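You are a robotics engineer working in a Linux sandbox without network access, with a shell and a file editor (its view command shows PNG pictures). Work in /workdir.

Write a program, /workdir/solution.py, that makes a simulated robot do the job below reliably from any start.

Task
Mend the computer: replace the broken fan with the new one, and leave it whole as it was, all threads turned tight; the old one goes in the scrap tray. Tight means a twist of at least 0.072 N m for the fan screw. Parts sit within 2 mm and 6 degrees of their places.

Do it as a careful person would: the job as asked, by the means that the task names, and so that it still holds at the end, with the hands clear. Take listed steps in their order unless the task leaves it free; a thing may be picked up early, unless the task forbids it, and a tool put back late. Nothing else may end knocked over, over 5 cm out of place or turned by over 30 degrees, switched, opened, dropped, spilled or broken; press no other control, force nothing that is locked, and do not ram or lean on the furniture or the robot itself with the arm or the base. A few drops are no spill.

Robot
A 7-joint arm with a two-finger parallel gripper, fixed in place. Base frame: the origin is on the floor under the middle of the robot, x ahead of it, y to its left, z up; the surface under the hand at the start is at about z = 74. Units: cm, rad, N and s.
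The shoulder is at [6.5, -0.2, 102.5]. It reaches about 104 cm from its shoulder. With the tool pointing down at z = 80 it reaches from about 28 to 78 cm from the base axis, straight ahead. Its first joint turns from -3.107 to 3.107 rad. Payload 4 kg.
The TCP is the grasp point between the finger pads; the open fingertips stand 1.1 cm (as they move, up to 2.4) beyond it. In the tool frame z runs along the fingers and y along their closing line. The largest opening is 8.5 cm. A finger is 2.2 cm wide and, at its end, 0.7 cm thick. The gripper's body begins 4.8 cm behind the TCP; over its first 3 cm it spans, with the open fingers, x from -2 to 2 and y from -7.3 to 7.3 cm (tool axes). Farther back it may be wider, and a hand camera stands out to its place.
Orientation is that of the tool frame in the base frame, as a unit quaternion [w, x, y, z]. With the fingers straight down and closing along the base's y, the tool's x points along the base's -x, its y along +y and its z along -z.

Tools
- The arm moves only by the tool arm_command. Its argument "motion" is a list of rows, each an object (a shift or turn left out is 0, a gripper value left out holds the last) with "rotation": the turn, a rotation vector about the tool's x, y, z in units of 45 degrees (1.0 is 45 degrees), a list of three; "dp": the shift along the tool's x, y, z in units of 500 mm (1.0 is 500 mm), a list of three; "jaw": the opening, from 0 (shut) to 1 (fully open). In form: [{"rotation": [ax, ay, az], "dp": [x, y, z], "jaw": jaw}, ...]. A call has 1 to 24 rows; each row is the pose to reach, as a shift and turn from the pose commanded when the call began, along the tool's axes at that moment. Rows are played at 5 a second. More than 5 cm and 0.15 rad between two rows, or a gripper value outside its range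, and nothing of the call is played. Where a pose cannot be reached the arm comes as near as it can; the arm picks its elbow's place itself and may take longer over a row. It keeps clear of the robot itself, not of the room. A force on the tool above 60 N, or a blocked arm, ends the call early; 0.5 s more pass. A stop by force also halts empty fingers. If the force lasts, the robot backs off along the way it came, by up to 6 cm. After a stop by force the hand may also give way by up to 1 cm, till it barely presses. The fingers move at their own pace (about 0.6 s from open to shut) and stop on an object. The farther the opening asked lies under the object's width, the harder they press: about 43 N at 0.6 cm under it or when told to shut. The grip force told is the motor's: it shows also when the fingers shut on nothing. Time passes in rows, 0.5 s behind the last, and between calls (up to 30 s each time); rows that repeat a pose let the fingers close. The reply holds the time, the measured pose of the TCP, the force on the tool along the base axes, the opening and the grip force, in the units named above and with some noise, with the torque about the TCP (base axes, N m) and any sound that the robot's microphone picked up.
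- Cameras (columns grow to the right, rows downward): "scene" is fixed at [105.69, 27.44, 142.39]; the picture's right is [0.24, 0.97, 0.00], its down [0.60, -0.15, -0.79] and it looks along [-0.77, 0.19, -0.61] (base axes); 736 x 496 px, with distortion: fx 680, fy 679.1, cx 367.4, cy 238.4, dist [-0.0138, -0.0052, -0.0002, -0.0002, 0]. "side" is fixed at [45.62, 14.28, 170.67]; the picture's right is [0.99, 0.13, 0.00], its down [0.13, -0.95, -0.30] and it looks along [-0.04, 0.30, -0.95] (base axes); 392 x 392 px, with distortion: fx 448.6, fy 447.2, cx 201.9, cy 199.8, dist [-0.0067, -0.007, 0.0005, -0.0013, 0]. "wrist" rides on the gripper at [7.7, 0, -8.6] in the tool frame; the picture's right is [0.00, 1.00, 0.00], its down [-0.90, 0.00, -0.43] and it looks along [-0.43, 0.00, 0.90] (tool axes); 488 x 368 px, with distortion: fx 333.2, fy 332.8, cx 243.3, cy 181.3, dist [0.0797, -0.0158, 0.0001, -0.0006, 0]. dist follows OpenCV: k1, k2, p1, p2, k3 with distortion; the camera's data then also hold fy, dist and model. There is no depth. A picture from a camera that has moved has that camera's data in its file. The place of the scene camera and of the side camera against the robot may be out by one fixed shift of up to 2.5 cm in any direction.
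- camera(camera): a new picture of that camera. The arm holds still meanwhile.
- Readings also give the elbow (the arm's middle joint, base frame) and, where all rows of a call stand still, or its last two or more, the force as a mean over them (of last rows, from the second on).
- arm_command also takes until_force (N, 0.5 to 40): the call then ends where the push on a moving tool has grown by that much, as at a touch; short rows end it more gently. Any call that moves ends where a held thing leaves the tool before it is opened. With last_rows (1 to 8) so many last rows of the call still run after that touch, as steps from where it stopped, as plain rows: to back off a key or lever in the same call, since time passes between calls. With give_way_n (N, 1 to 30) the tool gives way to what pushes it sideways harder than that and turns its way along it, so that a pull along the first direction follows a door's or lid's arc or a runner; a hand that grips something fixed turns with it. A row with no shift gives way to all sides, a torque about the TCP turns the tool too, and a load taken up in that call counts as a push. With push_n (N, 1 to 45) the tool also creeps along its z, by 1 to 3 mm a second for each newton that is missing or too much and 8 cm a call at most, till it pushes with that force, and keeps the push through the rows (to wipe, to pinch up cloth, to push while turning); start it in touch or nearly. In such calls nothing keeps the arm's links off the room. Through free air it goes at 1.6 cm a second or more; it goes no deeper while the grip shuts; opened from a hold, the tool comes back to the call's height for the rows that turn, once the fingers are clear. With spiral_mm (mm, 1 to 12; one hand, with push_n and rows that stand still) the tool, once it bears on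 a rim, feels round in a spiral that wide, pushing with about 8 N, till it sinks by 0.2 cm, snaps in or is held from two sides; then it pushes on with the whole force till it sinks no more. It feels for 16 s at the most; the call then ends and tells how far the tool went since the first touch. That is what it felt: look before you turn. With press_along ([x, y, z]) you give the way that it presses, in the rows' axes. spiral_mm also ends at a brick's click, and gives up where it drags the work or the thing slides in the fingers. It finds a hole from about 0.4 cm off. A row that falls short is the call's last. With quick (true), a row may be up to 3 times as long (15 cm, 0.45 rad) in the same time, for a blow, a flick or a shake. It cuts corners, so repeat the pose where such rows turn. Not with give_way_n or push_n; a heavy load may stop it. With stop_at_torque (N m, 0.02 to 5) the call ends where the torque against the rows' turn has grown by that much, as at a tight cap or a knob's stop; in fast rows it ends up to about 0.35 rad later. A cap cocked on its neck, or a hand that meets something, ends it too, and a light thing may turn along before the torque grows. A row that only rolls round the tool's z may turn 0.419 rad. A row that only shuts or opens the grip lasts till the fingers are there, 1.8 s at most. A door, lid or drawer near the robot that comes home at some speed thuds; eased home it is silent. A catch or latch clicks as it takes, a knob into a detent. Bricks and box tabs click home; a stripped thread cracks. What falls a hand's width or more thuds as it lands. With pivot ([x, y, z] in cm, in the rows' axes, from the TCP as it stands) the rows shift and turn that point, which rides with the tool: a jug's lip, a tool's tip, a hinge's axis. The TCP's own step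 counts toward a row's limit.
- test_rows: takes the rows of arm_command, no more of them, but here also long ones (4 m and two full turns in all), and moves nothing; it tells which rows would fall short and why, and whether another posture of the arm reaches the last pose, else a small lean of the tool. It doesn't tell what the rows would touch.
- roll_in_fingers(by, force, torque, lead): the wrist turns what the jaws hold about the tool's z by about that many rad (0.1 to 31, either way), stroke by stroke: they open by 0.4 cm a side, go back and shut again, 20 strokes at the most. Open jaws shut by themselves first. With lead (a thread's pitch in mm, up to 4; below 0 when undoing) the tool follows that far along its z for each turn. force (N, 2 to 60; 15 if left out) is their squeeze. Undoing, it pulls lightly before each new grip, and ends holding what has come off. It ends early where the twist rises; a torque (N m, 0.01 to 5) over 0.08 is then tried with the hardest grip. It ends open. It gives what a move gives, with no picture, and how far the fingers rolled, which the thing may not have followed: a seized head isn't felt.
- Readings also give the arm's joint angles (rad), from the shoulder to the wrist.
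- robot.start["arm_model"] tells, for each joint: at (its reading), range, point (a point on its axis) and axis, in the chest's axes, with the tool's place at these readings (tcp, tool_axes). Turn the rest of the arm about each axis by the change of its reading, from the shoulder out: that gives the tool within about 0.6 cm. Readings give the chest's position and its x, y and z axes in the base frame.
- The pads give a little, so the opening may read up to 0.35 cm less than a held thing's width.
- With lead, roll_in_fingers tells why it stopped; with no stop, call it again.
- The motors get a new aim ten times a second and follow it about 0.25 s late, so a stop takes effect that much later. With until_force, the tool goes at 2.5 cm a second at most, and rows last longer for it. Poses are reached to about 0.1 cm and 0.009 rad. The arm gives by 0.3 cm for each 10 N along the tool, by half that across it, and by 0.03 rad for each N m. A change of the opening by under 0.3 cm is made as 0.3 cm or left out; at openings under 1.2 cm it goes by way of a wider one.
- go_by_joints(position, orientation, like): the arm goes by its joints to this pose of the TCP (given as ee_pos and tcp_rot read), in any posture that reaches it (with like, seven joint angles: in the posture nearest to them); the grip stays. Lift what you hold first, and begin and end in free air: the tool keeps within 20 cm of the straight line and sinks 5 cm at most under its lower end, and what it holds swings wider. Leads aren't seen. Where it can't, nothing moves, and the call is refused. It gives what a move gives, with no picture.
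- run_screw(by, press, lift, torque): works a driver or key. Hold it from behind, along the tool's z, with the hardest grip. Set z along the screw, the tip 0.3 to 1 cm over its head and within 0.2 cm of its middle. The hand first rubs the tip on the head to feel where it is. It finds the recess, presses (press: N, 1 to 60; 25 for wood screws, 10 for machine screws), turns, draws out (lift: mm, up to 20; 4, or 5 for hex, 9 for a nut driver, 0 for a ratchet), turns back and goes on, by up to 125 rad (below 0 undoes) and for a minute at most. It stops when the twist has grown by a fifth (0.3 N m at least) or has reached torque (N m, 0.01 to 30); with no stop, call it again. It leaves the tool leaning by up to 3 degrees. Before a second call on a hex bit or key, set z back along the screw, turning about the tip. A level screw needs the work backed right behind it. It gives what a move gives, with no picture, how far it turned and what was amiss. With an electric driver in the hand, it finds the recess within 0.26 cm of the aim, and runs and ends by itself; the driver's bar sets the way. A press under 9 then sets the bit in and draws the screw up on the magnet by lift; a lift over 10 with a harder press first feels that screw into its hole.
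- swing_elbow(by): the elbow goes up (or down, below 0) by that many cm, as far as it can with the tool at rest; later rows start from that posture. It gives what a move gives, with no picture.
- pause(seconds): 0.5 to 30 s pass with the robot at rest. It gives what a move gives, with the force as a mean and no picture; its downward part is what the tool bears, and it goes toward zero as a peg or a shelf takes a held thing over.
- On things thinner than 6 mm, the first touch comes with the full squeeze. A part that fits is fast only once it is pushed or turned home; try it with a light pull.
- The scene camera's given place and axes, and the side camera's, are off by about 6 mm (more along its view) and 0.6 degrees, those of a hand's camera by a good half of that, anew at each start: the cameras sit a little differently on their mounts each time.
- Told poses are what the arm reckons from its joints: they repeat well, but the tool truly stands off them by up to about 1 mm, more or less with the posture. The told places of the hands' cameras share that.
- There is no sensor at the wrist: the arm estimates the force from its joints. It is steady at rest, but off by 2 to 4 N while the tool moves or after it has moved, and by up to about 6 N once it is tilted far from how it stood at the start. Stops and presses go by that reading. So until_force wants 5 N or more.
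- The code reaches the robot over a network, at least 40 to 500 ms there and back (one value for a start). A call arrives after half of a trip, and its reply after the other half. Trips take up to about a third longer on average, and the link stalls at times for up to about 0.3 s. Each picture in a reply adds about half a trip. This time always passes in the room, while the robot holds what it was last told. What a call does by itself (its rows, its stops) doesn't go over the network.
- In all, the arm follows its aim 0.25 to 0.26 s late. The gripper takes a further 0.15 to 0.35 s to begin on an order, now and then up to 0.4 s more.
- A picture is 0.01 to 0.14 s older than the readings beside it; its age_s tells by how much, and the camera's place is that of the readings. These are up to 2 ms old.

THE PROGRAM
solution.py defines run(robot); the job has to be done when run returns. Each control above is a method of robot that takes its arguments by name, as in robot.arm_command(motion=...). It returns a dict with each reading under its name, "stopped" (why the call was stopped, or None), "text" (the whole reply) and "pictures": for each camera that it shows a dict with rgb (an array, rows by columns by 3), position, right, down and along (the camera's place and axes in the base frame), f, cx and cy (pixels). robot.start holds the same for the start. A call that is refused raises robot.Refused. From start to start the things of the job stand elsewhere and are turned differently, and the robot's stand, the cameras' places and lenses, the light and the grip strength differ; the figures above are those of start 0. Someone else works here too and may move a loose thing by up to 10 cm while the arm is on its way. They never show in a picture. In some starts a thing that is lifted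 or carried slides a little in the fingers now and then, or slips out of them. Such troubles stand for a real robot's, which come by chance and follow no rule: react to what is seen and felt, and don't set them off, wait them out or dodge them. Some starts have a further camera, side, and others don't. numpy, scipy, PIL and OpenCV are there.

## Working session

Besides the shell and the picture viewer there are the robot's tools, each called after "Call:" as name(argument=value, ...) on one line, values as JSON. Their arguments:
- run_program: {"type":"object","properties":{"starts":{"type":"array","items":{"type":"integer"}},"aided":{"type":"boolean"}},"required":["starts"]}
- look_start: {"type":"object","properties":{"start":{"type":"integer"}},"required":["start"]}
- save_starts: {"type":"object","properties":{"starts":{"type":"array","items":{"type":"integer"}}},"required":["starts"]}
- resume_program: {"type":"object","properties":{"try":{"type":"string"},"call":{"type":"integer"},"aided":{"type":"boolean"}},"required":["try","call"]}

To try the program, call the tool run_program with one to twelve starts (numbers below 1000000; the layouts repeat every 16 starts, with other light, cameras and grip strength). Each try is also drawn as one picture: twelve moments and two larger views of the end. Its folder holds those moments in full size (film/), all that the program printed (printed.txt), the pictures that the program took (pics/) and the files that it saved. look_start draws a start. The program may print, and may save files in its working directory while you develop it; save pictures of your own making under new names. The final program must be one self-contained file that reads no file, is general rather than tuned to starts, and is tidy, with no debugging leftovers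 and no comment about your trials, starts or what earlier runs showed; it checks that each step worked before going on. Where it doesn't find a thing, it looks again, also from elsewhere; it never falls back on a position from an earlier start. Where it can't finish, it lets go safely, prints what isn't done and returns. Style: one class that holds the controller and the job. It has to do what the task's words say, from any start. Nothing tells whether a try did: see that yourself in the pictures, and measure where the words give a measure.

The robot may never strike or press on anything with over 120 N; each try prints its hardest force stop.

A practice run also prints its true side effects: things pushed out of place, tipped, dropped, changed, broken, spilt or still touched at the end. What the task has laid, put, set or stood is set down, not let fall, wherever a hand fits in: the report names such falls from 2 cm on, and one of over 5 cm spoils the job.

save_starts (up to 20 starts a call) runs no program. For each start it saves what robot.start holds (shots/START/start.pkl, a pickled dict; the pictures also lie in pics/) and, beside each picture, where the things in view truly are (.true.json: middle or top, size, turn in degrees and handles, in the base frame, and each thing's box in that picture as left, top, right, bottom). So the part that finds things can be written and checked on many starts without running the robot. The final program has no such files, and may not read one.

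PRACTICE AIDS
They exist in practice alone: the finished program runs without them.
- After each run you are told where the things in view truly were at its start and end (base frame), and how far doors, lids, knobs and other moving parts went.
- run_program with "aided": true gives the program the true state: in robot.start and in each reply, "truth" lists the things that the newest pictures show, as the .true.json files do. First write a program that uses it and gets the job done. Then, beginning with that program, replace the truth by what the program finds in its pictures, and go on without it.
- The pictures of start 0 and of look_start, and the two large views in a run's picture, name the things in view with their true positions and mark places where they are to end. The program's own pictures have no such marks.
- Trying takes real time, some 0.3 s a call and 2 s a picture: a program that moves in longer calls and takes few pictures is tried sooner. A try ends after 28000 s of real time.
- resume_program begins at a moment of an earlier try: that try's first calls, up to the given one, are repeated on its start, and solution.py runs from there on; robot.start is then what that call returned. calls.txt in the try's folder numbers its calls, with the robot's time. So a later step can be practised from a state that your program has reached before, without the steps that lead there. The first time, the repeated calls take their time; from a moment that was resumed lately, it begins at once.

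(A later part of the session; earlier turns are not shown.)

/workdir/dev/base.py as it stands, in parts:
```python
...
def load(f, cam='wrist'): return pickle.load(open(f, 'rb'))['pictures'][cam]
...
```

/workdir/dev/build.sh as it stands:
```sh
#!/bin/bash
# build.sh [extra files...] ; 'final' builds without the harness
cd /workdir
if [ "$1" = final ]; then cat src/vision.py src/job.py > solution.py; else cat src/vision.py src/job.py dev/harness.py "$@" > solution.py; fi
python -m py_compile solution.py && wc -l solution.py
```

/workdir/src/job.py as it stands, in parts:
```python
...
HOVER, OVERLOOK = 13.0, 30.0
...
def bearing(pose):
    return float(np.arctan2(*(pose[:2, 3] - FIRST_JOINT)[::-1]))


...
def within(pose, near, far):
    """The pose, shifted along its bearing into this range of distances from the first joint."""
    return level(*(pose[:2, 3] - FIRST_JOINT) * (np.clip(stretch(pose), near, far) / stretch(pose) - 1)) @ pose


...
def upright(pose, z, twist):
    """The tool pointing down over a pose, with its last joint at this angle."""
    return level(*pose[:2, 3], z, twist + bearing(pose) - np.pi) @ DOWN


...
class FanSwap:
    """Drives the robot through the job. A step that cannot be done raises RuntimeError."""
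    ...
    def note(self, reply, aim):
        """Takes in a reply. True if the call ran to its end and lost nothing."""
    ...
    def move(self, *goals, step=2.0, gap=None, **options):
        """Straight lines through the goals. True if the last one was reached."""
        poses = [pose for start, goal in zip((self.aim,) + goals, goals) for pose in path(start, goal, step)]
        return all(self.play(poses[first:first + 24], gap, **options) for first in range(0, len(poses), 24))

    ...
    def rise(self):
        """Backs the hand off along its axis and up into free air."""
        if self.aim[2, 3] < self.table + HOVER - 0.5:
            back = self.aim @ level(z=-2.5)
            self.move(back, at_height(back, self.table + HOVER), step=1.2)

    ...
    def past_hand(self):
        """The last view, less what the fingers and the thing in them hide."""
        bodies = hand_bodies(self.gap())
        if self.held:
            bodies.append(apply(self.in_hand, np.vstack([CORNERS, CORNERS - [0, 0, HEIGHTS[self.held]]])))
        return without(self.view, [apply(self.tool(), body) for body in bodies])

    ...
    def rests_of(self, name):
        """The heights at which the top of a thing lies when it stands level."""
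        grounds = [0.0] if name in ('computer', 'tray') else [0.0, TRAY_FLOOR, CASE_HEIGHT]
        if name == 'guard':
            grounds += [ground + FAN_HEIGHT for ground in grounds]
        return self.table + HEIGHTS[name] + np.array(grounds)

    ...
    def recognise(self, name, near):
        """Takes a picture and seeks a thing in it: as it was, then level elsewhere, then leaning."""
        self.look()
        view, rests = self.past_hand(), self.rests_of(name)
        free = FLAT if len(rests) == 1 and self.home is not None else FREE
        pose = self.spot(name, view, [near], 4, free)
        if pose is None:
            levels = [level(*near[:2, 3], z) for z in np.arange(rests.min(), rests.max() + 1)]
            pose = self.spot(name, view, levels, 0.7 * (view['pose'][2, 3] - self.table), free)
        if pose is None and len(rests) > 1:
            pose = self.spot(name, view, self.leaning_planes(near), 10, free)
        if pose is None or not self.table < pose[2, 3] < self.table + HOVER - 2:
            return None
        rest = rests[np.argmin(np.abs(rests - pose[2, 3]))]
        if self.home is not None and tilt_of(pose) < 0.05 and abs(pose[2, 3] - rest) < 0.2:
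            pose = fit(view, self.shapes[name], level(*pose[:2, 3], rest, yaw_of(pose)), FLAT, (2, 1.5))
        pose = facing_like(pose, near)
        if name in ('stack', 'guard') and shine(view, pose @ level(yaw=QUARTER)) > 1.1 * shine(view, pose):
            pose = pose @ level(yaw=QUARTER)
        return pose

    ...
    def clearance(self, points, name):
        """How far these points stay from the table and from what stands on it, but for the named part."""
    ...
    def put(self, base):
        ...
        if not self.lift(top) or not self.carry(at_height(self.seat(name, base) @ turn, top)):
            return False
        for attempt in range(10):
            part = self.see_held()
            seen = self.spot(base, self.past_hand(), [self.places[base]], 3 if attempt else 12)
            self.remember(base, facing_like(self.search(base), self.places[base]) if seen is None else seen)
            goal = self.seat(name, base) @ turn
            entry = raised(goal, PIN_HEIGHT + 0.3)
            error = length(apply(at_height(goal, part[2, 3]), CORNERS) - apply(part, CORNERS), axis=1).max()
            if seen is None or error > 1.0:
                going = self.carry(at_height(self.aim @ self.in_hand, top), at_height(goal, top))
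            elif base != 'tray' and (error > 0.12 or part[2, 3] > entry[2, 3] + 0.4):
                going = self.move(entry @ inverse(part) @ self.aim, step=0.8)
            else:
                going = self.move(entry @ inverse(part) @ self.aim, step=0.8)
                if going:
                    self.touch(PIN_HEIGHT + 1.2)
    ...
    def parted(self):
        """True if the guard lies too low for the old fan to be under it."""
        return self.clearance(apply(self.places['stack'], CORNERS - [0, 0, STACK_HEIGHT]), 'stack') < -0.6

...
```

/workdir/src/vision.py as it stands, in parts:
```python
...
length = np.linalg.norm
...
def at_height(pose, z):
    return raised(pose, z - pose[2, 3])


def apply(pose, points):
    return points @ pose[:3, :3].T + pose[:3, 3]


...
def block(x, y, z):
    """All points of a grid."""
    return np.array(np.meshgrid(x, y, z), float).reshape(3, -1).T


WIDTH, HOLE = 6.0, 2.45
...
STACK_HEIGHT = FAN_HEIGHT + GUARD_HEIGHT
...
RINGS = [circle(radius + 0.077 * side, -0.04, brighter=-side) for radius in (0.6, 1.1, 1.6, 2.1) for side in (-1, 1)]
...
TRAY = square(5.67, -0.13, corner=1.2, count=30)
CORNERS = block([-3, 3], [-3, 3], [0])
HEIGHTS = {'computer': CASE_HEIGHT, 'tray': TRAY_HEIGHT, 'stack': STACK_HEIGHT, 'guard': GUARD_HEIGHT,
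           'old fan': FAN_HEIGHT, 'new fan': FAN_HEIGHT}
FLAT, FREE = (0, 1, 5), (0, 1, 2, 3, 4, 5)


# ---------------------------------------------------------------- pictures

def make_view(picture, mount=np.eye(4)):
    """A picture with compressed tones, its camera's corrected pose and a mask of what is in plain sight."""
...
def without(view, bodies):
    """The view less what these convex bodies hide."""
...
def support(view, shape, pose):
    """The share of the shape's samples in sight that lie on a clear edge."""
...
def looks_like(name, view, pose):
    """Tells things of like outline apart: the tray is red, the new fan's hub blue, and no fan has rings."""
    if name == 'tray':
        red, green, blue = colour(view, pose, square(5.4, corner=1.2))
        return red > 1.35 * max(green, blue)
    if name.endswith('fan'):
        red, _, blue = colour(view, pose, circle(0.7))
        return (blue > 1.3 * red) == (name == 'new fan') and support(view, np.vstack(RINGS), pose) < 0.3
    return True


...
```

View /workdir/runs/042_start60/film.png

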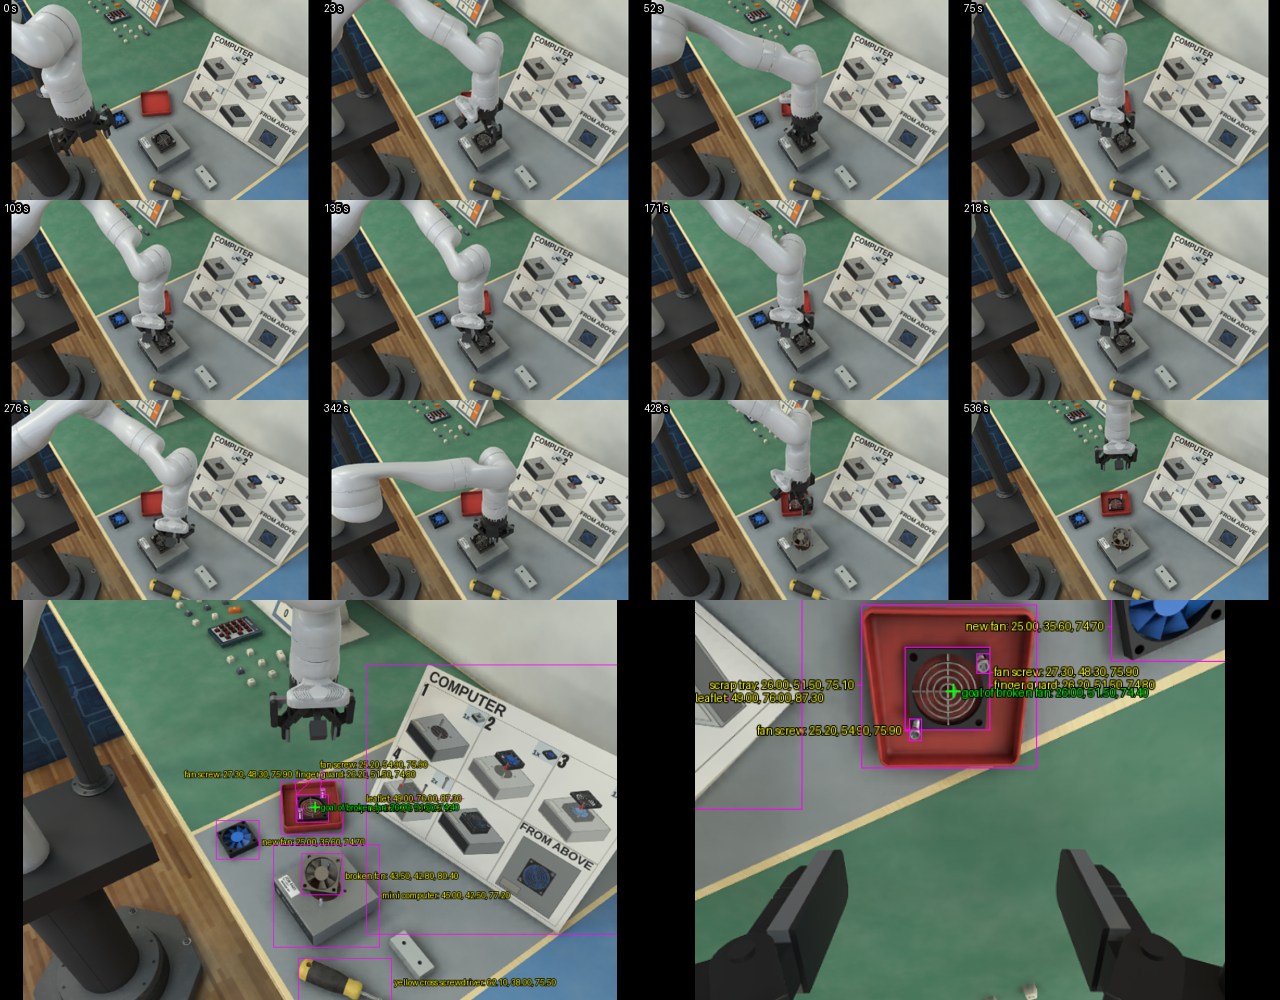

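```bash
cd /workdir && for s in 64 65; do echo "=== $s"; sed -n '/INJECT end/,$p' runs/042_start$s/log.txt | grep -v "travel(\|grip(\|{$\|recognise(\|move.*True" | sed -n 4,42p | cut -c1-260 | sed -E 's/PIC wrist.*(guard[^;]*;).*(bro[^;]*;).*/PIC \1 \2/; s/PIC wrist.*(bro[^;]*;).*/PIC \1/; s/, view//; s/ +/ /g'; done
```

```text
=== 64
 466.2 } find -> (37.34 57.65 75.23 y70.9 t0.1)
 466.2 } bring -> None
 PIC guard[37.3, 57.6, 74.8] y71.0 t0; bro[47.0, 44.7, 77.0] y0.0 t63;
 471.0 spot(old fan, [1:(46.16 50.34 75.49 y-0.0 t0.0)], 4, n6) -> None
 471.0 spot(old fan, [6:(46.16 50.34 75.49 y-0.0 t0.0)], 15.382, n6) -> (36.80 58.51 74.20 y-18.8 t8.6) sup 0.60
 PIC guard[37.3, 57.6, 74.8] y71.0 t0; bro[47.0, 44.7, 77.0] y0.0 t63;
 479.9 spot(old fan, [1:(36.80 58.51 74.20 y-18.8 t8.6)], 4, n6) -> None
 479.9 spot(old fan, [6:(36.80 58.51 75.49 y-0.0 t0.0)], 15.403, n6) -> (37.66 57.74 75.85 y-18.9 t1.9) sup 0.51
 479.9 } find -> (37.67 57.73 75.89 y-19.0 t0.0)
 479.9 grasp_of(old fan, (37.67 57.73 75.89 y-19.0 t0.0)) -> (37.67 57.73 76.48 y161.0 t0.0)
 PIC guard[37.3, 57.6, 74.8] y71.0 t0; bro[47.0, 44.7, 77.0] y0.0 t63;
 489.0 spot(old fan, [1:(37.67 57.73 75.89 y-19.0 t0.0)], 0.300, n6) -> None
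 489.0 } take -> False
 PIC guard[37.3, 57.6, 74.8] y71.0 t0; bro[47.0, 44.7, 77.0] y0.0 t63;
 494.2 spot(old fan, [1:(37.67 57.73 75.89 y-19.0 t0.0)], 4, n6) -> None
 494.2 spot(old fan, [6:(37.67 57.73 75.49 y-0.0 t0.0)], 15.410, n6) -> (37.75 57.69 76.07 y-18.8 t1.8) sup 0.53
 494.2 } find -> (37.69 57.70 75.89 y-19.0 t0.0)
 494.2 grasp_of(old fan, (37.69 57.70 75.89 y-19.0 t0.0)) -> (37.69 57.70 76.48 y161.0 t0.0)
 PIC guard[37.3, 57.6, 74.8] y71.0 t0; bro[47.0, 44.7, 77.0] y0.0 t63;
 499.8 spot(old fan, [1:(37.69 57.70 75.89 y-19.0 t0.0)], 0.300, n6) -> None
 499.8 } take -> False
 PIC guard[37.3, 57.6, 74.8] y71.0 t0; bro[47.0, 44.7, 77.0] y0.0 t63;
 504.9 spot(old fan, [1:(37.69 57.70 75.89 y-19.0 t0.0)], 4, n6) -> (37.47 57.56 75.36 y-20.3 t6.6) sup 0.58
 504.9 } find -> (37.47 57.56 75.36 y-20.3 t6.6)
 504.9 grasp_of(old fan, (37.47 57.56 75.36 y-20.3 t6.6)) -> (37.48 57.45 76.28 y-110.0 t6.6)
 PIC guard[37.3, 57.6, 74.8] y71.0 t0; bro[47.0, 44.7, 77.0] y0.0 t63;
 512.2 spot(old fan, [1:(37.47 57.56 75.36 y-20.3 t6.6)], 0.300, n6) -> None
 512.2 } take -> False
 PIC guard[37.3, 57.6, 74.8] y71.0 t0; bro[47.0, 44.7, 77.0] y0.0 t63;
 520.4 spot(old fan, [1:(37.47 57.56 75.36 y-20.3 t6.6)], 4, n6) -> None
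 520.4 spot(old fan, [6:(37.47 57.56 75.49 y-0.0 t0.0)], 15.389, n6) -> (37.75 57.66 76.08 y-19.0 t1.7) sup 0.55
 520.4 } find -> (37.69 57.69 75.89 y-18.9 t0.0)
 520.4 grasp_of(old fan, (37.69 57.69 75.89 y-18.9 t0.0)) -> (37.69 57.69 76.48 y161.1 t0.0)
 PIC guard[37.3, 57.6, 74.8] y71.0 t0; bro[47.0, 44.7, 77.0] y0.0 t63;
 527.4 spot(old fan, [1:(37.69 57.69 75.89 y-18.9 t0.0)], 0.300, n6) -> (37.77 57.67 75.70 y-18.8 t1.4) sup 0.51
 533.0 } take -> True
 536.0 } lift -> True
 PIC guard[54.7, 43.0, 81.8] y90.0 t1; bro[47.0, 44.6, 77.0] y0.0 t63;
 539.3 spot(old fan, [4:(54.95 43.00 82.83 y-0.1 t0.3)], 1.500, n6) -> None
=== 65
 475.4 } find -> (39.08 62.68 75.09 y1.1 t0.2)
 475.4 } bring -> None
 PIC guard[39.1, 62.6, 74.8] y1.0 t0; bro[44.7, 50.3, 80.4] y3.0 t26;
 478.4 spot(old fan, [1:(41.99 55.45 75.45 y-0.0 t0.0)], 4, n6) -> None
 478.4 spot(old fan, [6:(41.99 55.45 75.45 y-0.0 t0.0)], 14.418, n6) -> (39.49 61.54 76.31 y1.2 t0.5) sup 0.55
 PIC guard[39.1, 62.6, 74.8] y1.0 t0; bro[44.7, 50.3, 80.4] y3.0 t26;
 485.0 spot(old fan, [1:(39.49 61.54 76.31 y1.2 t0.5)], 4, n6) -> (39.34 62.15 76.02 y1.8 t3.0) sup 0.52
 485.0 } find -> (39.34 62.15 76.02 y1.8 t3.0)
 485.0 grasp_of(old fan, (39.34 62.15 76.02 y1.8 t3.0)) -> (39.36 62.18 76.61 y91.7 t3.0)
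 PIC guard[39.1, 62.6, 74.8] y1.0 t0; bro[44.7, 50.3, 80.4] y3.0 t26;
 489.1 spot(old fan, [1:(39.34 62.15 76.02 y1.8 t3.0)], 0.300, n6) -> None
 489.1 } take -> False
 491.6 move((39.55 62.42 82.60 y91.7 t3.0), (39.55 62.42 86.95 y91.7 t3.0), step=1.200) -> False p[39.47, 62.27, 85.82] e[0. 0. 0.] F[1.1, 2.3, -0.8] gap7.40/0 ['out of reach, approached as far as the arm can: row 7 (row 7: joint 4 at its end (1 is at t
 PIC guard[39.1, 62.6, 74.8] y1.0 t0; bro[44.7, 50.3, 80.4] y3.0 t26;
 493.5 spot(old fan, [1:(39.34 62.15 76.02 y1.8 t3.0)], 4, n6) -> (39.28 62.18 76.10 y1.1 t3.1) sup 0.50
 493.5 } find -> (39.28 62.18 76.10 y1.1 t3.1)
 493.5 grasp_of(old fan, (39.28 62.18 76.10 y1.1 t3.1)) -> (39.28 62.21 76.68 y91.1 t3.1)
 PIC guard[39.1, 62.6, 74.8] y1.0 t0; bro[44.7, 50.3, 80.4] y3.0 t26;
 495.3 spot(old fan, [1:(39.28 62.18 76.10 y1.1 t3.1)], 0.300, n6) -> None
 495.3 } take -> False
 PIC guard[39.1, 62.6, 74.8] y1.0 t0; bro[44.7, 50.3, 80.4] y3.0 t26;
 500.0 spot(old fan, [1:(39.28 62.18 76.10 y1.1 t3.1)], 4, n6) -> None
 500.0 spot(old fan, [6:(39.28 62.18 75.45 y-0.0 t0.0)], 14.314, n6) -> (39.35 62.13 76.12 y1.5 t3.2) sup 0.50
 500.0 } find -> (39.35 62.13 76.12 y1.5 t3.2)
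 500.0 grasp_of(old fan, (39.35 62.13 76.12 y1.5 t3.2)) -> (39.36 62.16 76.70 y91.5 t3.2)
 PIC guard[39.1, 62.6, 74.8] y1.0 t0; bro[44.7, 50.3, 80.4] y3.0 t26;
 506.3 spot(old fan, [1:(39.35 62.13 76.12 y1.5 t3.2)], 0.300, n6) -> None
 506.3 } take -> False
 508.9 move((39.44 62.48 82.69 y91.5 t3.2), (39.44 62.48 86.95 y91.5 t3.2), step=1.200) -> False p[39.33, 62.34, 85.83] e[0. 0. 0.] F[1.1, 1.4, -0.7] gap7.40/0 ['out of reach, approached as far as the arm can: row 7 (row 7: joint 4 at its end (1 is at t
 PIC guard[39.1, 62.6, 74.8] y1.0 t0; bro[44.7, 50.3, 80.4] y3.0 t26;
 510.7 spot(old fan, [1:(39.35 62.13 76.12 y1.5 t3.2)], 4, n6) -> (39.25 62.24 76.17 y1.3 t2.9) sup 0.51
 510.7 } find -> (39.25 62.24 76.17 y1.3 t2.9)
 510.7 grasp_of(old fan, (39.25 62.24 76.17 y1.3 t2.9)) -> (39.25 62.27 76.75 y91.3 t2.9)
 PIC guard[39.1, 62.6, 74.8] y1.0 t0; bro[44.7, 50.3, 80.4] y3.0 t26;
 516.5 spot(old fan, [1:(39.25 62.24 76.17 y1.3 t2.9)], 0.300, n6) -> (39.28 62.29 75.87 y1.2 t0.4) sup 0.51
 521.5 } take -> True
 524.1 } lift -> True
 PIC guard[44.2, 48.8, 81.5] y1.0 t3; bro[44.3, 45.9, 79.1] y72.0 t0;
 526.3 spot(old fan, [4:(44.24 48.31 82.89 y0.6 t1.1)], 1.500, n6) -> (44.47 48.33 82.54 y2.5 t2.5) sup 0.51
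```

```bash
cd /workdir && python - <<'EOF'
import re
v=open('src/vision.py').read()
v=v.replace('''    """Tells things of like outline apart: the tray is red, the new fan's hub blue, and no fan has rings."""''','''    """Tells things of like outline apart: the tray is red and the new fan's hub is blue."""''')
v=v.replace('''(name == 'new fan') and support(view, np.vstack(RINGS), pose) < 0.3''','''(name == 'new fan')''')
open('src/vision.py','w').write(v)
j=open('src/job.py').read()
j=j.replace('''        view, rests = self.past_hand(), self.rests_of(name)
        free =''','''        view, rests = self.past_hand(), self.rests_of(name)
        if name == 'old fan':
            view = without(view, [apply(self.places['guard'], corners_of('guard'))])
        free =''')
j=j.replace('''            bodies.append(apply(self.in_hand, np.vstack([CORNERS, CORNERS - [0, 0, HEIGHTS[self.held]]])))''','''            bodies.append(apply(self.in_hand, corners_of(self.held)))''')
j=j.replace('''self.clearance(apply(self.places['stack'], CORNERS - [0, 0, STACK_HEIGHT]), 'stack')''','''self.clearance(apply(self.places['stack'], corners_of('stack')), 'stack')''')
open('src/job.py','w').write(j)
v=open('src/vision.py').read()
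v=v.replace('''FLAT, FREE = (0, 1, 5), (0, 1, 2, 3, 4, 5)
''','''FLAT, FREE = (0, 1, 5), (0, 1, 2, 3, 4, 5)


def corners_of(name):
    return block([-WIDTH / 2, WIDTH / 2], [-WIDTH / 2, WIDTH / 2], [0, -HEIGHTS[name]])
''')
v=v.replace('''CORNERS = block([-3, 3], [-3, 3], [0])
''','')
open('src/vision.py','w').write(v)
j=open('src/job.py').read()
j=j.replace('''            error = length(apply(at_height(goal, part[2, 3]), CORNERS) - apply(part, CORNERS), axis=1).max()''','''            error = length(apply(at_height(goal, part[2, 3]) - part, corners_of(name)), axis=1).max()''')
open('src/job.py','w').write(j)
EOF
grep -n "CORNERS" src/*.py; dev/build.sh dev/tortC.py
```

```text
993 solution.py
```

Call:
run_program(starts=[60,63,64,65,66,67,68,69], aided=true)

```text
start 60: the program ran to its end; ended at 1036 s after 411 calls; force stops 0; side effects: none; picture: runs/043_start60/film.png
truly, at the start (base frame, cm): new fan middle [25.0, 35.6, 74.7], turned 178.0 degrees; finger guard middle [45.0, 42.9, 80.3], turned 0.0 degrees; fan screw middle [42.6, 40.4, 79.5], turned 0.0 degrees; fan screw middle [47.5, 45.3, 79.5], turned 0.0 degrees; broken fan middle [45.0, 42.9, 79.1], turned 0.0 degrees; scrap tray top [26.0, 51.5, 74.4], turned -27.0 degrees; mini computer middle [45.0, 42.9, 77.2], turned 0.0 degrees; yellow cross screwdriver middle [62.1, 38.0, 75.5], turned 35.0 degrees
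truly, at the end (base frame, cm): new fan middle [45.1, 42.9, 79.1], turned 180.0 degrees; finger guard middle [45.1, 42.8, 80.3], turned 0.0 degrees; fan screw middle [42.6, 40.4, 79.5], turned 94.0 degrees; fan screw middle [47.5, 45.3, 79.5], turned 90.0 degrees; broken fan middle [26.2, 51.5, 75.1], turned 153.0 degrees; scrap tray top [26.0, 51.5, 74.4], turned -27.0 degrees; scrap tray middle [26.0, 51.5, 75.1], turned -27.0 degrees; mini computer middle [45.1, 42.9, 77.2], turned 0.0 degrees; leaflet middle [49.0, 76.0, 87.3], turned 14.0 degrees; yellow cross screwdriver middle [62.1, 38.0, 75.5], turned 35.0 degrees
INJECT old fan f 0.23
The new fan is fitted, its screws are tight and the old one lies in the tray.

start 63: the program ran to its end; ended at 1192 s after 448 calls; force stops 0; side effects: none; picture: runs/043_start63/film.png
truly, at the start (base frame, cm): new fan middle [23.5, 30.4, 74.7], turned -105.0 degrees; finger guard middle [45.0, 37.9, 80.3], turned 0.0 degrees; fan screw middle [42.6, 35.4, 79.5], turned 0.0 degrees; fan screw middle [47.5, 40.3, 79.5], turned 0.0 degrees; broken fan middle [45.0, 37.9, 79.1], turned 0.0 degrees; scrap tray top [24.4, 43.6, 74.4], turned 7.0 degrees; mini computer middle [45.0, 37.9, 77.2], turned 0.0 degrees; scrap tray middle [24.4, 43.6, 75.1], turned 7.0 degrees
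truly, at the end (base frame, cm): new fan middle [45.1, 38.0, 79.1], turned -180.0 degrees; finger guard middle [45.1, 38.0, 80.3], turned 0.0 degrees; fan screw middle [42.6, 35.5, 79.5], turned 151.0 degrees; fan screw middle [47.5, 40.5, 79.5], turned 101.0 degrees; broken fan middle [24.6, 43.4, 75.1], turned 7.0 degrees; scrap tray top [24.4, 43.6, 74.4], turned 7.0 degrees; scrap tray middle [24.4, 43.6, 75.1], turned 7.0 degrees; mini computer middle [45.0, 38.0, 77.2], turned 0.0 degrees; leaflet middle [40.2, 73.1, 87.3], turned 19.0 degrees
INJECT old fan f 0.00
The new fan is fitted, its screws are tight and the old one lies in the tray.

start 64: the program ran to its end; ended at 764 s after 283 calls; force stops 0; side effects: none; picture: runs/043_start64/film.png
truly, at the start (base frame, cm): new fan middle [31.6, 34.4, 74.7], turned -76.0 degrees; finger guard middle [55.0, 42.9, 80.3], turned 0.0 degrees; fan screw middle [52.6, 40.4, 79.5], turned 0.0 degrees; fan screw middle [57.5, 45.3, 79.5], turned 0.0 degrees; broken fan middle [55.0, 42.9, 79.1], turned 0.0 degrees; scrap tray top [37.5, 57.7, 74.4], turned -18.0 degrees
truly, at the end (base frame, cm): new fan middle [55.1, 42.9, 79.1], turned -90.0 degrees; finger guard middle [55.1, 42.9, 80.3], turned 0.0 degrees; fan screw middle [52.6, 40.5, 79.9], turned -161.0 degrees; fan screw middle [57.5, 45.4, 79.9], turned 175.0 degrees; broken fan middle [37.7, 57.5, 75.1], turned 72.0 degrees; scrap tray top [37.5, 57.7, 74.4], turned -18.0 degrees; mini computer middle [55.1, 42.9, 77.2], turned 0.0 degrees; yellow cross screwdriver middle [74.0, 37.5, 75.5], turned 34.0 degrees; scrap tray middle [37.5, 57.7, 75.1], turned -18.0 degrees; leaflet middle [48.2, 79.1, 87.3], turned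 2.0 degrees
INJECT old fan f 0.26
Stopped: a screw is out of reach. Not done: tighten the screws, look the work over.

start 65: the program ran to its end; ended at 1072 s after 412 calls; force stops 0; side effects: none; picture: runs/043_start65/film.png
truly, at the start (base frame, cm): new fan middle [23.9, 44.5, 74.7], turned -155.0 degrees; finger guard middle [45.0, 47.9, 80.3], turned 0.0 degrees; fan screw middle [42.6, 45.4, 79.5], turned 0.0 degrees; fan screw middle [47.5, 50.3, 79.5], turned 0.0 degrees; broken fan middle [45.0, 47.9, 79.1], turned 0.0 degrees; scrap tray top [39.0, 62.6, 74.4], turned 0.0 degrees; mini computer middle [45.0, 47.9, 77.2], turned 0.0 degrees; scrap tray middle [39.0, 62.6, 75.1], turned 0.0 degrees
truly, at the end (base frame, cm): new fan middle [45.0, 48.0, 79.1], turned -180.0 degrees; finger guard middle [45.0, 48.0, 80.3], turned 0.0 degrees; fan screw middle [42.6, 45.5, 79.5], turned 95.0 degrees; fan screw middle [47.4, 50.5, 79.5], turned 84.0 degrees; broken fan middle [38.9, 62.4, 75.1], turned 0.0 degrees; scrap tray top [39.0, 62.6, 74.4], turned 0.0 degrees; scrap tray middle [39.0, 62.6, 75.1], turned 0.0 degrees; mini computer middle [45.0, 48.0, 77.2], turned 0.0 degrees; leaflet middle [39.5, 81.4, 87.3], turned 3.0 degrees; yellow cross screwdriver middle [61.8, 43.1, 75.5], turned 25.0 degrees
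INJECT old fan f 0.14
The new fan is fitted, its screws are tight and the old one lies in the tray.

start 66: the program ran to its end; ended at 1431 s after 463 calls; force stops 0; side effects: none; picture: runs/043_start66/film.png
truly, at the start (base frame, cm): new fan middle [27.7, 36.4, 74.7], turned -85.0 degrees; finger guard middle [40.0, 37.9, 80.3], turned 0.0 degrees; fan screw middle [37.6, 35.4, 79.5], turned 0.0 degrees; fan screw middle [42.5, 40.3, 79.5], turned 0.0 degrees; broken fan middle [40.0, 37.9, 79.1], turned 0.0 degrees; scrap tray top [14.2, 39.8, 74.4], turned 175.0 degrees; yellow cross screwdriver middle [56.5, 32.5, 75.5], turned 31.0 degrees; mini computer middle [40.0, 37.9, 77.2], turned 0.0 degrees
truly, at the end (base frame, cm): new fan middle [40.1, 38.0, 79.1], turned -90.0 degrees; finger guard middle [40.1, 37.9, 80.3], turned 0.0 degrees; fan screw middle [37.6, 35.5, 79.5], turned 116.0 degrees; fan screw middle [42.5, 40.4, 79.5], turned 125.0 degrees; broken fan middle [14.5, 39.9, 75.1], turned -5.0 degrees; scrap tray top [14.2, 39.8, 74.4], turned 175.0 degrees; scrap tray middle [14.2, 39.8, 75.1], turned 175.0 degrees; leaflet middle [32.0, 60.9, 87.3], turned -5.0 degrees; mini computer middle [40.1, 38.0, 77.2], turned 0.0 degrees
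INJECT old fan f 0.08
The new fan is fitted, its screws are tight and the old one lies in the tray.

start 67: the program ran to its end; ended at 1049 s after 429 calls; force stops 0; side effects: none; picture: runs/043_start67/film.png
truly, at the start (base frame, cm): new fan middle [27.0, 31.4, 74.7], turned -58.0 degrees; finger guard middle [40.0, 37.9, 80.3], turned 0.0 degrees; fan screw middle [37.6, 35.4, 79.5], turned 0.0 degrees; fan screw middle [42.5, 40.3, 79.5], turned 0.0 degrees; broken fan middle [40.0, 37.9, 79.1], turned 0.0 degrees; scrap tray top [13.7, 35.8, 74.4], turned 177.0 degrees; mini computer middle [40.0, 37.9, 77.2], turned 0.0 degrees; yellow cross screwdriver middle [56.9, 32.2, 75.5], turned 31.0 degrees
truly, at the end (base frame, cm): new fan middle [40.0, 38.0, 79.1], turned -90.0 degrees; finger guard middle [40.0, 37.9, 80.3], turned 0.0 degrees; fan screw middle [37.5, 35.5, 79.5], turned 146.0 degrees; fan screw middle [42.4, 40.4, 79.5], turned 140.0 degrees; broken fan middle [13.9, 35.9, 75.1], turned 87.0 degrees; scrap tray top [13.7, 35.8, 74.4], turned 177.0 degrees; scrap tray middle [13.7, 35.8, 75.1], turned 177.0 degrees; mini computer middle [40.0, 37.9, 77.2], turned 0.0 degrees; leaflet middle [45.9, 62.5, 87.3], turned -2.0 degrees
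INJECT old fan f 0.53
The new fan is fitted, its screws are tight and the old one lies in the tray.

start 68: the program ran to its end; ended at 771 s after 284 calls; force stops 0; side effects: none; picture: runs/043_start68/film.png
truly, at the start (base frame, cm): new fan middle [25.6, 40.8, 74.7], turned -90.0 degrees; finger guard middle [50.0, 42.9, 80.3], turned 0.0 degrees; fan screw middle [47.6, 40.4, 79.5], turned 0.0 degrees; fan screw middle [52.5, 45.3, 79.5], turned 0.0 degrees; broken fan middle [50.0, 42.9, 79.1], turned 0.0 degrees; scrap tray top [33.2, 52.7, 74.4], turned 19.0 degrees; scrap tray middle [33.2, 52.7, 75.1], turned 19.0 degrees; mini computer middle [50.0, 42.9, 77.2], turned 0.0 degrees; leaflet middle [36.7, 74.8, 87.3], turned 5.0 degrees
truly, at the end (base frame, cm): new fan middle [50.1, 42.9, 79.1], turned -90.0 degrees; finger guard middle [50.1, 42.9, 80.3], turned 0.0 degrees; fan screw middle [47.7, 40.4, 79.9], turned -165.0 degrees; fan screw middle [52.5, 45.4, 79.9], turned -179.0 degrees; broken fan middle [33.1, 52.7, 75.1], turned -161.0 degrees; scrap tray top [33.1, 52.9, 74.4], turned 19.0 degrees; mini computer middle [50.1, 42.9, 77.2], turned 0.0 degrees; yellow cross screwdriver middle [66.9, 36.4, 75.5], turned 31.0 degrees; scrap tray middle [33.1, 52.9, 75.1], turned 19.0 degrees; leaflet middle [36.7, 74.8, 87.3], turned 5.0 degrees
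INJECT old fan f 0.32
Stopped: a screw is out of reach. Not done: tighten the screws, look the work over.

start 69: the program ran to its end; ended at 1136 s after 460 calls; force stops 0; side effects: none; picture: runs/043_start69/film.png
truly, at the start (base frame, cm): new fan middle [19.1, 50.9, 74.7], turned -85.0 degrees; finger guard middle [45.0, 42.9, 80.3], turned 0.0 degrees; fan screw middle [42.6, 40.4, 79.5], turned 0.0 degrees; fan screw middle [47.5, 45.3, 79.5], turned 0.0 degrees; broken fan middle [45.0, 42.9, 79.1], turned 0.0 degrees; scrap tray top [30.3, 54.6, 74.4], turned -7.0 degrees; mini computer middle [45.0, 42.9, 77.2], turned 0.0 degrees; scrap tray middle [30.3, 54.6, 75.1], turned -7.0 degrees; yellow cross screwdriver middle [61.3, 38.2, 75.5], turned 31.0 degrees
truly, at the end (base frame, cm): new fan middle [44.9, 43.0, 79.1], turned -90.0 degrees; finger guard middle [44.9, 42.9, 80.3], turned 0.0 degrees; fan screw middle [42.5, 40.5, 79.5], turned -75.0 degrees; fan screw middle [47.4, 45.4, 79.5], turned 150.0 degrees; broken fan middle [30.6, 54.8, 75.1], turned -97.0 degrees; scrap tray top [30.3, 54.7, 74.4], turned -7.0 degrees; scrap tray middle [30.3, 54.7, 75.1], turned -7.0 degrees; leaflet middle [41.9, 72.6, 87.3], turned -1.0 degrees; mini computer middle [44.9, 42.9, 77.2], turned 0.0 degrees; yellow cross screwdriver middle [61.3, 38.2, 75.5], turned 31.0 degrees
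INJECT old fan f 0.16
The new fan is fitted, its screws are tight and the old one lies in the tray.
```

```bash
cd /workdir && for s in 64 68; do echo "=== $s"; tail -32 runs/043_start$s/log.txt | grep -v PIC | cut -c1-420 | sed -E 's/, view//; s/ +/ /g'; done
```

```text
=== 64
 733.1 spot(computer, [1:(55.06 43.03 78.37 y-0.3 t0.0)], 3) -> (55.07 43.04 78.37 y-0.3 t0.0) sup 0.97
 737.1 move((55.05 43.01 84.15 y90.0 t0.3), step=0.800) -> True p[55.02, 43.03, 84.09] e[-0.03 0.02 -0.06] F[-1.2, 0.4, 0.4] gap6.00/43 
 742.1 move((55.05 43.01 80.85 y90.0 t0.3), step=0.140, until_force=6) -> False p[55.08, 42.99, 81.78] e[0. 0. 0.] F[-1.4, 0.8, 1.7] gap6.00/43 stopped in row 21: the force on the tool changed b 
 742.1 spot(guard, [4:(55.08 43.02 80.79 y-0.2 t0.1)], 1.500, n6) -> (55.11 43.04 80.76 y-0.2 t0.2) sup 0.92
 745.7 grip(7.400) -> None p[55.07, 42.99, 81.78] e[ 0.02 -0.02 0. ] F[-1.3, 1.2, 0.6] gap7.49/0 
 745.7 } put -> True
 745.7 rests_on(guard, computer) {
 745.7 find(guard) {
 747.7 move((55.06 43.02 84.28 y90.0 t0.3), (55.06 43.02 86.97 y90.0 t0.3), step=1.200) -> True p[55.03, 43.05, 87.02] e[-0.03 0.03 0.05] F[-0.4, 1.0, -0.2] gap7.49/0 
 750.6 move((55.11 43.04 86.97 y89.8 t0.0), step=2.500) -> True p[55.07, 43.05, 86.92] e[-0.04 0.01 -0.05] F[-1.3, 0.0, 0.7] gap7.49/0 
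 750.6 travel((55.11 43.04 86.97 y89.8 t0.0)) -> True p[55.07, 43.05, 86.92] e[-0.04 0.01 -0.05] F[-1.3, 0.0, 0.7] gap7.49/0 J[0.675, 0.99, -0.126, 0.84, -3.033, -1.323, 0.798]
 750.6 spot(guard, [1:(55.11 43.04 80.76 y-0.2 t0.2)], 4, n6) -> (55.09 43.06 80.71 y-0.2 t0.3) sup 0.88
 750.6 recognise(guard, (55.11 43.04 80.76 y-0.2 t0.2)) -> (55.09 43.08 80.67 y-0.2 t0.0)
 750.6 } find -> (55.09 43.08 80.67 y-0.2 t0.0)
 750.6 spot(computer, [1:(55.07 43.04 78.37 y-0.3 t0.0)], 2) -> (55.08 43.03 78.37 y-0.3 t0.0) sup 0.98
 750.6 } rests_on -> True
 750.6 } bring -> None
 750.6 turn_screws(1) {
 750.6 feel_head(-1, 1) {
 750.6 find(computer) {
 750.6 spot(computer, [1:(55.08 43.03 78.37 y-0.3 t0.0)], 4, n3) -> (55.08 43.02 78.37 y-0.2 t0.0) sup 0.96
 750.6 recognise(computer, (55.08 43.03 78.37 y-0.3 t0.0)) -> (55.08 43.02 78.37 y-0.2 t0.0)
 750.6 } find -> (55.08 43.02 78.37 y-0.2 t0.0)
 761.8 move((52.62 40.58 85.98 y-49.0 t0.0), step=2.500) -> False p[53.29, 41.18, 86.19] e[0. 0. 0.] F[-2.2, 0.7, 1.5] gap7.49/0 ['out of reach, approached as far as the arm can: row 1 (row 1: joint 7 at its end (1 is at the shoulder); short by 0.1 cm and 0.105 rad)']
 761.8 travel((52.62 40.58 85.98 y-49.0 t0.0)) -> False p[53.29, 41.18, 86.19] e[0. 0. 0.] F[-2.2, 0.7, 1.5] gap7.49/0 ['out of reach, approached as far as the arm can: row 1 (row 1: joint 7 at its end (1 is at the shoulder); short by 0.1 cm and 0.105 rad)'] J[0.332, 1.478, -1.88, 0.993, -1.48, -1.88, 3.06]
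 761.8 stand_clear() {
 763.2 move((53.30 41.18 88.69 y-108.8 t0.2), (53.30 41.18 86.97 y-108.8 t0.2), step=1.200) -> False p[53.34, 41.04, 87.18] e[0. 0. 0.] F[-0.2, 1.6, -0.4] gap7.49/0 ['out of reach, approached as far as the arm can: row 2 (row 2: joint 7 at its end (1 is at the shoulder); short by 0.7 cm and 0.0 rad)']
 764.1 move((53.34 41.04 95.18 y-108.8 t0.1)) -> False p[53.33, 40.93, 88.1] e[0. 0. 0.] F[-0.4, 0.9, 0.5] gap7.49/0 ['out of reach, approached as far as the arm can: row 1 (row 1: joint 7 at its end (1 is at the shoulder); short by 0.7 cm and 0.0 rad)']
 764.1 } stand_clear -> None
=== 68
 746.0 move((50.17 42.95 80.85 y90.2 t0.1), step=0.140, until_force=6) -> False p[50.1, 42.91, 81.77] e[0. 0. 0.] F[-0.5, -0.9, 1.2] gap6.01/22 stopped in row 22: the force on the tool changed b 
 746.0 spot(guard, [4:(50.15 42.98 80.76 y0.3 t0.1)], 1.500, n6) -> (50.16 43.04 80.72 y0.3 t0.0) sup 0.85
 749.8 grip(7.400) -> None p[50.1, 42.92, 81.76] e[-0.07 -0.03 -0.01] F[-0.4, -1.0, 0.9] gap7.41/0 
 749.8 } put -> True
 749.8 rests_on(guard, computer) {
 749.8 find(guard) {
 751.8 move((50.16 42.95 84.27 y90.2 t0.1), (50.16 42.95 86.96 y90.2 t0.1), step=1.200) -> True p[50.17, 42.87, 86.99] e[ 0.01 -0.08 0.03] F[-0.8, 0.3, -0.4] gap7.41/0 
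 754.5 move((50.16 43.04 86.96 y90.3 t0.0), step=2.500) -> True p[50.13, 42.98, 86.9] e[-0.03 -0.06 -0.06] F[-2.3, -0.7, 1.4] gap7.41/0 
 754.5 travel((50.16 43.04 86.96 y90.3 t0.0)) -> True p[50.13, 42.98, 86.9] e[-0.03 -0.06 -0.06] F[-2.3, -0.7, 1.4] gap7.41/0 J[0.714, 0.883, -0.126, 1.065, -3.039, -1.199, 0.742]
 754.5 spot(guard, [1:(50.16 43.04 80.72 y0.3 t0.0)], 4, n6) -> (50.18 43.01 80.68 y0.2 t0.3) sup 0.81
 754.5 recognise(guard, (50.16 43.04 80.72 y0.3 t0.0)) -> (50.17 43.02 80.66 y0.2 t0.0)
 754.5 } find -> (50.17 43.02 80.66 y0.2 t0.0)
 754.5 spot(computer, [1:(50.19 42.97 78.36 y0.6 t0.0)], 2) -> (50.16 42.95 78.36 y0.5 t0.0) sup 0.95
 754.5 } rests_on -> True
 754.5 } bring -> None
 754.5 turn_screws(1) {
 754.5 feel_head(-1, 1) {
 754.5 find(computer) {
 758.0 move((50.16 42.95 86.96 y90.5 t0.0), step=2.500) -> True p[50.08, 42.9, 86.92] e[-0.08 -0.05 -0.04] F[-1.9, -0.2, 0.8] gap7.41/0 
 758.0 travel((50.16 42.95 86.96 y90.5 t0.0)) -> True p[50.08, 42.9, 86.92] e[-0.08 -0.05 -0.04] F[-1.9, -0.2, 0.8] gap7.41/0 J[0.698, 0.883, -0.162, 1.07, -3.009, -1.197, 0.724]
 758.0 spot(computer, [1:(50.16 42.95 78.36 y0.5 t0.0)], 4, n3) -> (50.15 42.97 78.36 y0.6 t0.0) sup 0.88
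 758.0 recognise(computer, (50.16 42.95 78.36 y0.5 t0.0)) -> (50.15 42.97 78.36 y0.6 t0.0)
 758.0 } find -> (50.15 42.97 78.36 y0.6 t0.0)
 767.8 move((47.73 40.50 85.97 y-45.9 t0.0), step=2.500) -> False p[48.22, 40.96, 86.13] e[0. 0. 0.] F[-1.9, 1.1, 1.0] gap7.41/0 ['out of reach, approached as far as the arm can: row 2 (row 2: joint 7 at its end (1 is at the shoulder); short by 0.1 cm and 0.087 rad)']
 767.8 travel((47.73 40.50 85.97 y-45.9 t0.0)) -> False p[48.22, 40.96, 86.13] e[0. 0. 0.] F[-1.9, 1.1, 1.0] gap7.41/0 ['out of reach, approached as far as the arm can: row 2 (row 2: joint 7 at its end (1 is at the shoulder); short by 0.1 cm and 0.087 rad)'] J[0.3, 1.461, -1.829, 1.189, -1.58, -1.854, 3.06]
 767.8 stand_clear() {
 769.2 move((48.22 40.96 88.63 y-98.5 t0.1), (48.22 40.96 86.96 y-98.5 t0.1), step=1.200) -> False p[48.34, 40.85, 87.78] e[0. 0. 0.] F[-2.4, -1.1, -0.5] gap7.41/0 ['out of reach, approached as far as the arm can: row 3 (row 3: joint 7 at its end (1 is at the shoulder); short by 0.9 cm and 0.017 rad)']
 770.7 move((48.34 40.85 95.78 y-99.0 t0.1)) -> False p[48.17, 40.84, 90.92] e[0. 0. 0.] F[-1.3, -0.6, -0.4] gap7.41/0 ['out of reach, approached as far as the arm can: row 3 (row 3: joint 6, 7 at its end (1 is at the shoulder); short by 1.6 cm and 0.0 rad)']
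 770.7 } stand_clear -> None
```

```bash
cd /workdir && for s in 64 68; do echo "=== $s"; sed -n '/INJECT end/,$p' runs/043_start$s/log.txt | grep "travel(\|grasp_of\|} take\|} put\|} lift" | head -16 | cut -c1-420 | sed -E 's/, view//; s/ +/ /g; s/ e\[.*gap[^ ]*//'; done; python - <<'EOF'
import pickle
s=pickle.load(open('/workdir/shots/0/start.pkl','rb'))
for j in s['arm_model']['joints'] if isinstance(s['arm_model'],dict) and 'joints' in s['arm_model'] else [s['arm_model']]: print(j)
EOF
grep -n "go_by_joints" -B12 -A8 dev/job_v1.py | head -60
```

```text
=== 64
 462.3 travel((37.76 57.83 86.97 y161.1 t0.0)) -> True p[37.75, 57.83, 86.96] J[1.072, 1.002, 0.009, 0.801, -0.002, 1.342, -1.398]
 467.2 travel((46.35 50.46 86.97 y90.0 t0.0)) -> True p[46.34, 50.44, 86.99] J[0.993, 0.96, 0.258, 0.904, -0.218, 1.302, -2.353]
 508.2 travel((45.80 43.66 86.97 y-0.1 t0.0)) -> True p[45.82, 43.61, 86.98] J[0.476, 0.953, -0.789, 1.178, 0.651, 1.255, 1.901]
 508.2 grasp_of(old fan, (45.85 43.70 77.25 y0.1 t52.7)) -> (45.39 43.70 77.60 y-179.9 t52.7)
 519.5 travel((42.60 43.70 86.97 y-179.9 t52.7)) -> True p[42.63, 43.7, 86.97] J[1.201, 0.78, -0.15, 1.833, -1.677, -0.988, 0.674]
 526.6 } take -> True
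 531.9 } lift -> True
 552.0 } put -> True
 559.7 travel((55.14 43.07 86.97 y89.7 t0.0)) -> True p[55.09, 43.1, 86.93] J[0.541, 1.035, -0.532, 0.84, -2.676, -1.358, 0.627]
 566.0 travel((37.69 57.76 86.97 y161.0 t0.0)) -> True p[37.63, 57.81, 86.99] J[0.859, 1.082, -0.679, 0.794, -2.545, -1.41, 1.485]
 566.0 grasp_of(guard, (37.70 57.78 75.17 y70.9 t0.0)) -> (37.70 57.78 76.31 y160.9 t0.0)
 574.3 } take -> True
 577.9 } lift -> True
 599.0 } put -> True
 603.7 travel((55.13 43.12 86.97 y90.0 t0.0)) -> True p[55.17, 43.08, 86.97] J[0.677, 0.988, -0.124, 0.84, -3.032, -1.321, 0.798]
 609.6 travel((37.74 57.78 86.97 y161.2 t0.0)) -> True p[37.79, 57.76, 87.02] J[0.864, 1.079, -0.654, 0.785, -2.569, -1.412, 1.497]
=== 68
 448.5 travel((33.39 52.56 86.96 y108.6 t0.0)) -> True p[33.43, 52.55, 86.94] J[1.197, 0.822, 0.218, 1.194, -0.171, 1.141, -2.225]
 451.9 travel((41.69 47.81 86.96 y90.0 t0.0)) -> True p[41.66, 47.81, 86.88] J[1.07, 0.836, 0.293, 1.18, -0.236, 1.157, -2.342]
 492.7 travel((41.69 47.81 86.96 y-0.0 t0.0)) -> True p[41.68, 47.79, 86.87] J[0.581, 0.969, -0.798, 1.15, 0.663, 1.271, 1.808]
 526.3 travel((40.23 45.07 86.96 y-14.0 t0.0)) -> True p[40.27, 45.0, 86.91] J[0.764, 0.784, -0.29, 1.306, 0.229, 1.084, 1.819]
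 526.3 grasp_of(old fan, (40.26 45.09 76.95 y-14.0 t89.9)) -> (39.68 45.23 78.59 y-14.0 t29.8)
 530.6 travel((38.00 45.65 86.96 y-14.0 t29.8)) -> True p[37.95, 45.62, 86.96] J[1.443, 0.744, 0.346, 1.541, 0.382, 0.853, 1.452]
 537.3 } take -> True
 544.8 } lift -> True
 567.6 } put -> True
 578.3 travel((50.18 43.02 86.96 y90.6 t0.0)) -> True p[50.18, 42.98, 86.92] J[0.559, 0.937, -0.499, 1.049, -2.724, -1.248, 0.571]
 584.0 travel((33.42 52.58 86.96 y108.7 t0.0)) -> True p[33.33, 52.52, 86.87] J[0.853, 0.881, -0.508, 1.178, -2.719, -1.183, 0.531]
 584.0 grasp_of(guard, (33.34 52.79 75.16 y19.7 t0.0)) -> (33.34 52.79 76.30 y109.7 t0.0)
 592.0 } take -> True
 595.5 } lift -> True
 615.1 } put -> True
 619.7 travel((50.23 43.04 86.96 y90.7 t0.0)) -> True p[50.13, 42.99, 86.94] J[0.688, 0.89, -0.188, 1.059, -2.985, -1.208, 0.719]
{'at': [1.22976, 0.32323, -0.02339, 1.50622, 0.0075, 1.31196, 1.88775], 'range': [[-3.05433, 3.05433], [-2.19911, 2.19911], [-3.05433, 3.05433], [0.03491, 2.53073], [-3.05433, 3.05433], [-2.04204, 2.04204], [-3.05433, 3.05433]], 'point': [[6.0, 0.0, -12.84], [6.51, -0.18, 0.0], [9.34, 5.9, 19.95], [10.97, 12.4, 39.9], [16.65, 31.75, 34.58], [19.82, 41.48, 31.87], [19.8, 41.49, 15.12]], 'axis': [[0.0, 0.0, 1.0], [-0.9424, 0.3345, 0.0], [-0.1062, -0.2993, -0.9482], [-0.9495, 0.3135, 0.0074], [-0.3013, -0.9186, 0.2557], [-0.9502, 0.3118, 0.0002], [0.0001, -0.0004, 1.0]], 'slides': [False, False, False, False, False, False, False], 'tcp': [19.8, 41.5, 0.92], 'tool_axes': [[-1.0, 0.0001, 0.0001], [0.0001, 1.0, 0.0004], [-0.0001, 0.0004, -1.0]]}
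120-        goal = raised(self.aim, -depth)
121-        self.move(goal, step=step, until_force=force)
122-        self.aim = at_height(goal, self.tool()[2, 3])
123-        return self.aim[2, 3] > goal[2, 3] + 0.2
124-
125-    def travel(self, goal):
126-        """Goes to a pose in free air by the joints, which also puts the elbow back up."""
127-        floor = min(goal[2, 3], self.table + HOVER)
128-        if self.aim[2, 3] < floor - 0.5:
129-            self.move(at_height(self.aim, floor))
130-        x, y, z, w = Rotation.from_matrix(goal[:3, :3]).as_quat().tolist()
131-        like = [bearing(goal), 0.8, 0.0, 1.3, 0.0, 1.1, twist_of(goal)]
132:        reply = self.robot.go_by_joints(position=goal[:3, 3].tolist(), orientation=[w, x, y, z], like=like)
133-        if not self.note(reply, goal):
134-            raise RuntimeError('the arm was stopped on its way')
135-
136-    def hover(self, pose, twist=-0.8):
137-        """Takes the empty hand over a thing, square to it."""
138-        flat = level(*pose[:2, 3], self.table + HOVER, yaw_of(pose))
139-        goal = facing_like(flat, upright(pose, 0, twist) @ DOWN) @ DOWN
140-        goal[:2, 3] -= (goal[:2, 3] - FIRST_JOINT) * max(0.0, 1 - SCREW_REACH / stretch(goal))
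```

```bash
cd /workdir && tail -12 runs/043_start68/calls.txt && python - <<'EOF'
j=open('src/job.py').read()
j=j.replace('''    def travel(self, goal):
        """Goes to a pose through free air, with the elbow put up first. True if it got there."""
        self.rise()
        self.reading = self.robot.swing_elbow(by=20)
''','''    def unfold_wrist(self):
        """High over the table, brings back a wrist that folded over while the hand leaned."""
        self.move(within(at_height(self.aim, self.table + OVERLOOK), 30, 45))
        goal = upright(self.aim, self.table + OVERLOOK, 0.0)
        x, y, z, w = Rotation.from_matrix(goal[:3, :3]).as_quat().tolist()
        self.note(self.robot.go_by_joints(position=goal[:3, 3].tolist(), orientation=[w, x, y, z],
                                          like=[bearing(goal), 0.4, 0.0, 1.4, 0.0, 1.3, 0.0]), goal)

    def travel(self, goal):
        """Goes to a pose through free air, with wrist and elbow put right first. True if it got there."""
        self.rise()
        if self.reading['joint angles'][5] < 0 and not self.held:
            self.unfold_wrist()
        self.reading = self.robot.swing_elbow(by=20)
''')
open('src/job.py','w').write(j)
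EOF
cat > dev/r1.py <<'EOF'
def run(robot):
    c = FanSwap(robot)
    print(c.reading['joint angles'], c.reading['ee_pos'])
    try:
        c.unfold_wrist()
    except robot.Refused as e:
        print('refused', e)
    print(c.reading['text'])
EOF
dev/build.sh dev/r1.py
```

```text
273 751.8 s arm_command
274 753.5 s swing_elbow
275 754.5 s arm_command
276 754.7 s camera
277 757.1 s swing_elbow
278 758.0 s arm_command
279 758.5 s camera
280 760.5 s swing_elbow
281 766.2 s arm_command
282 767.8 s arm_command
283 769.2 s arm_command
284 770.7 s arm_command
985 solution.py
```

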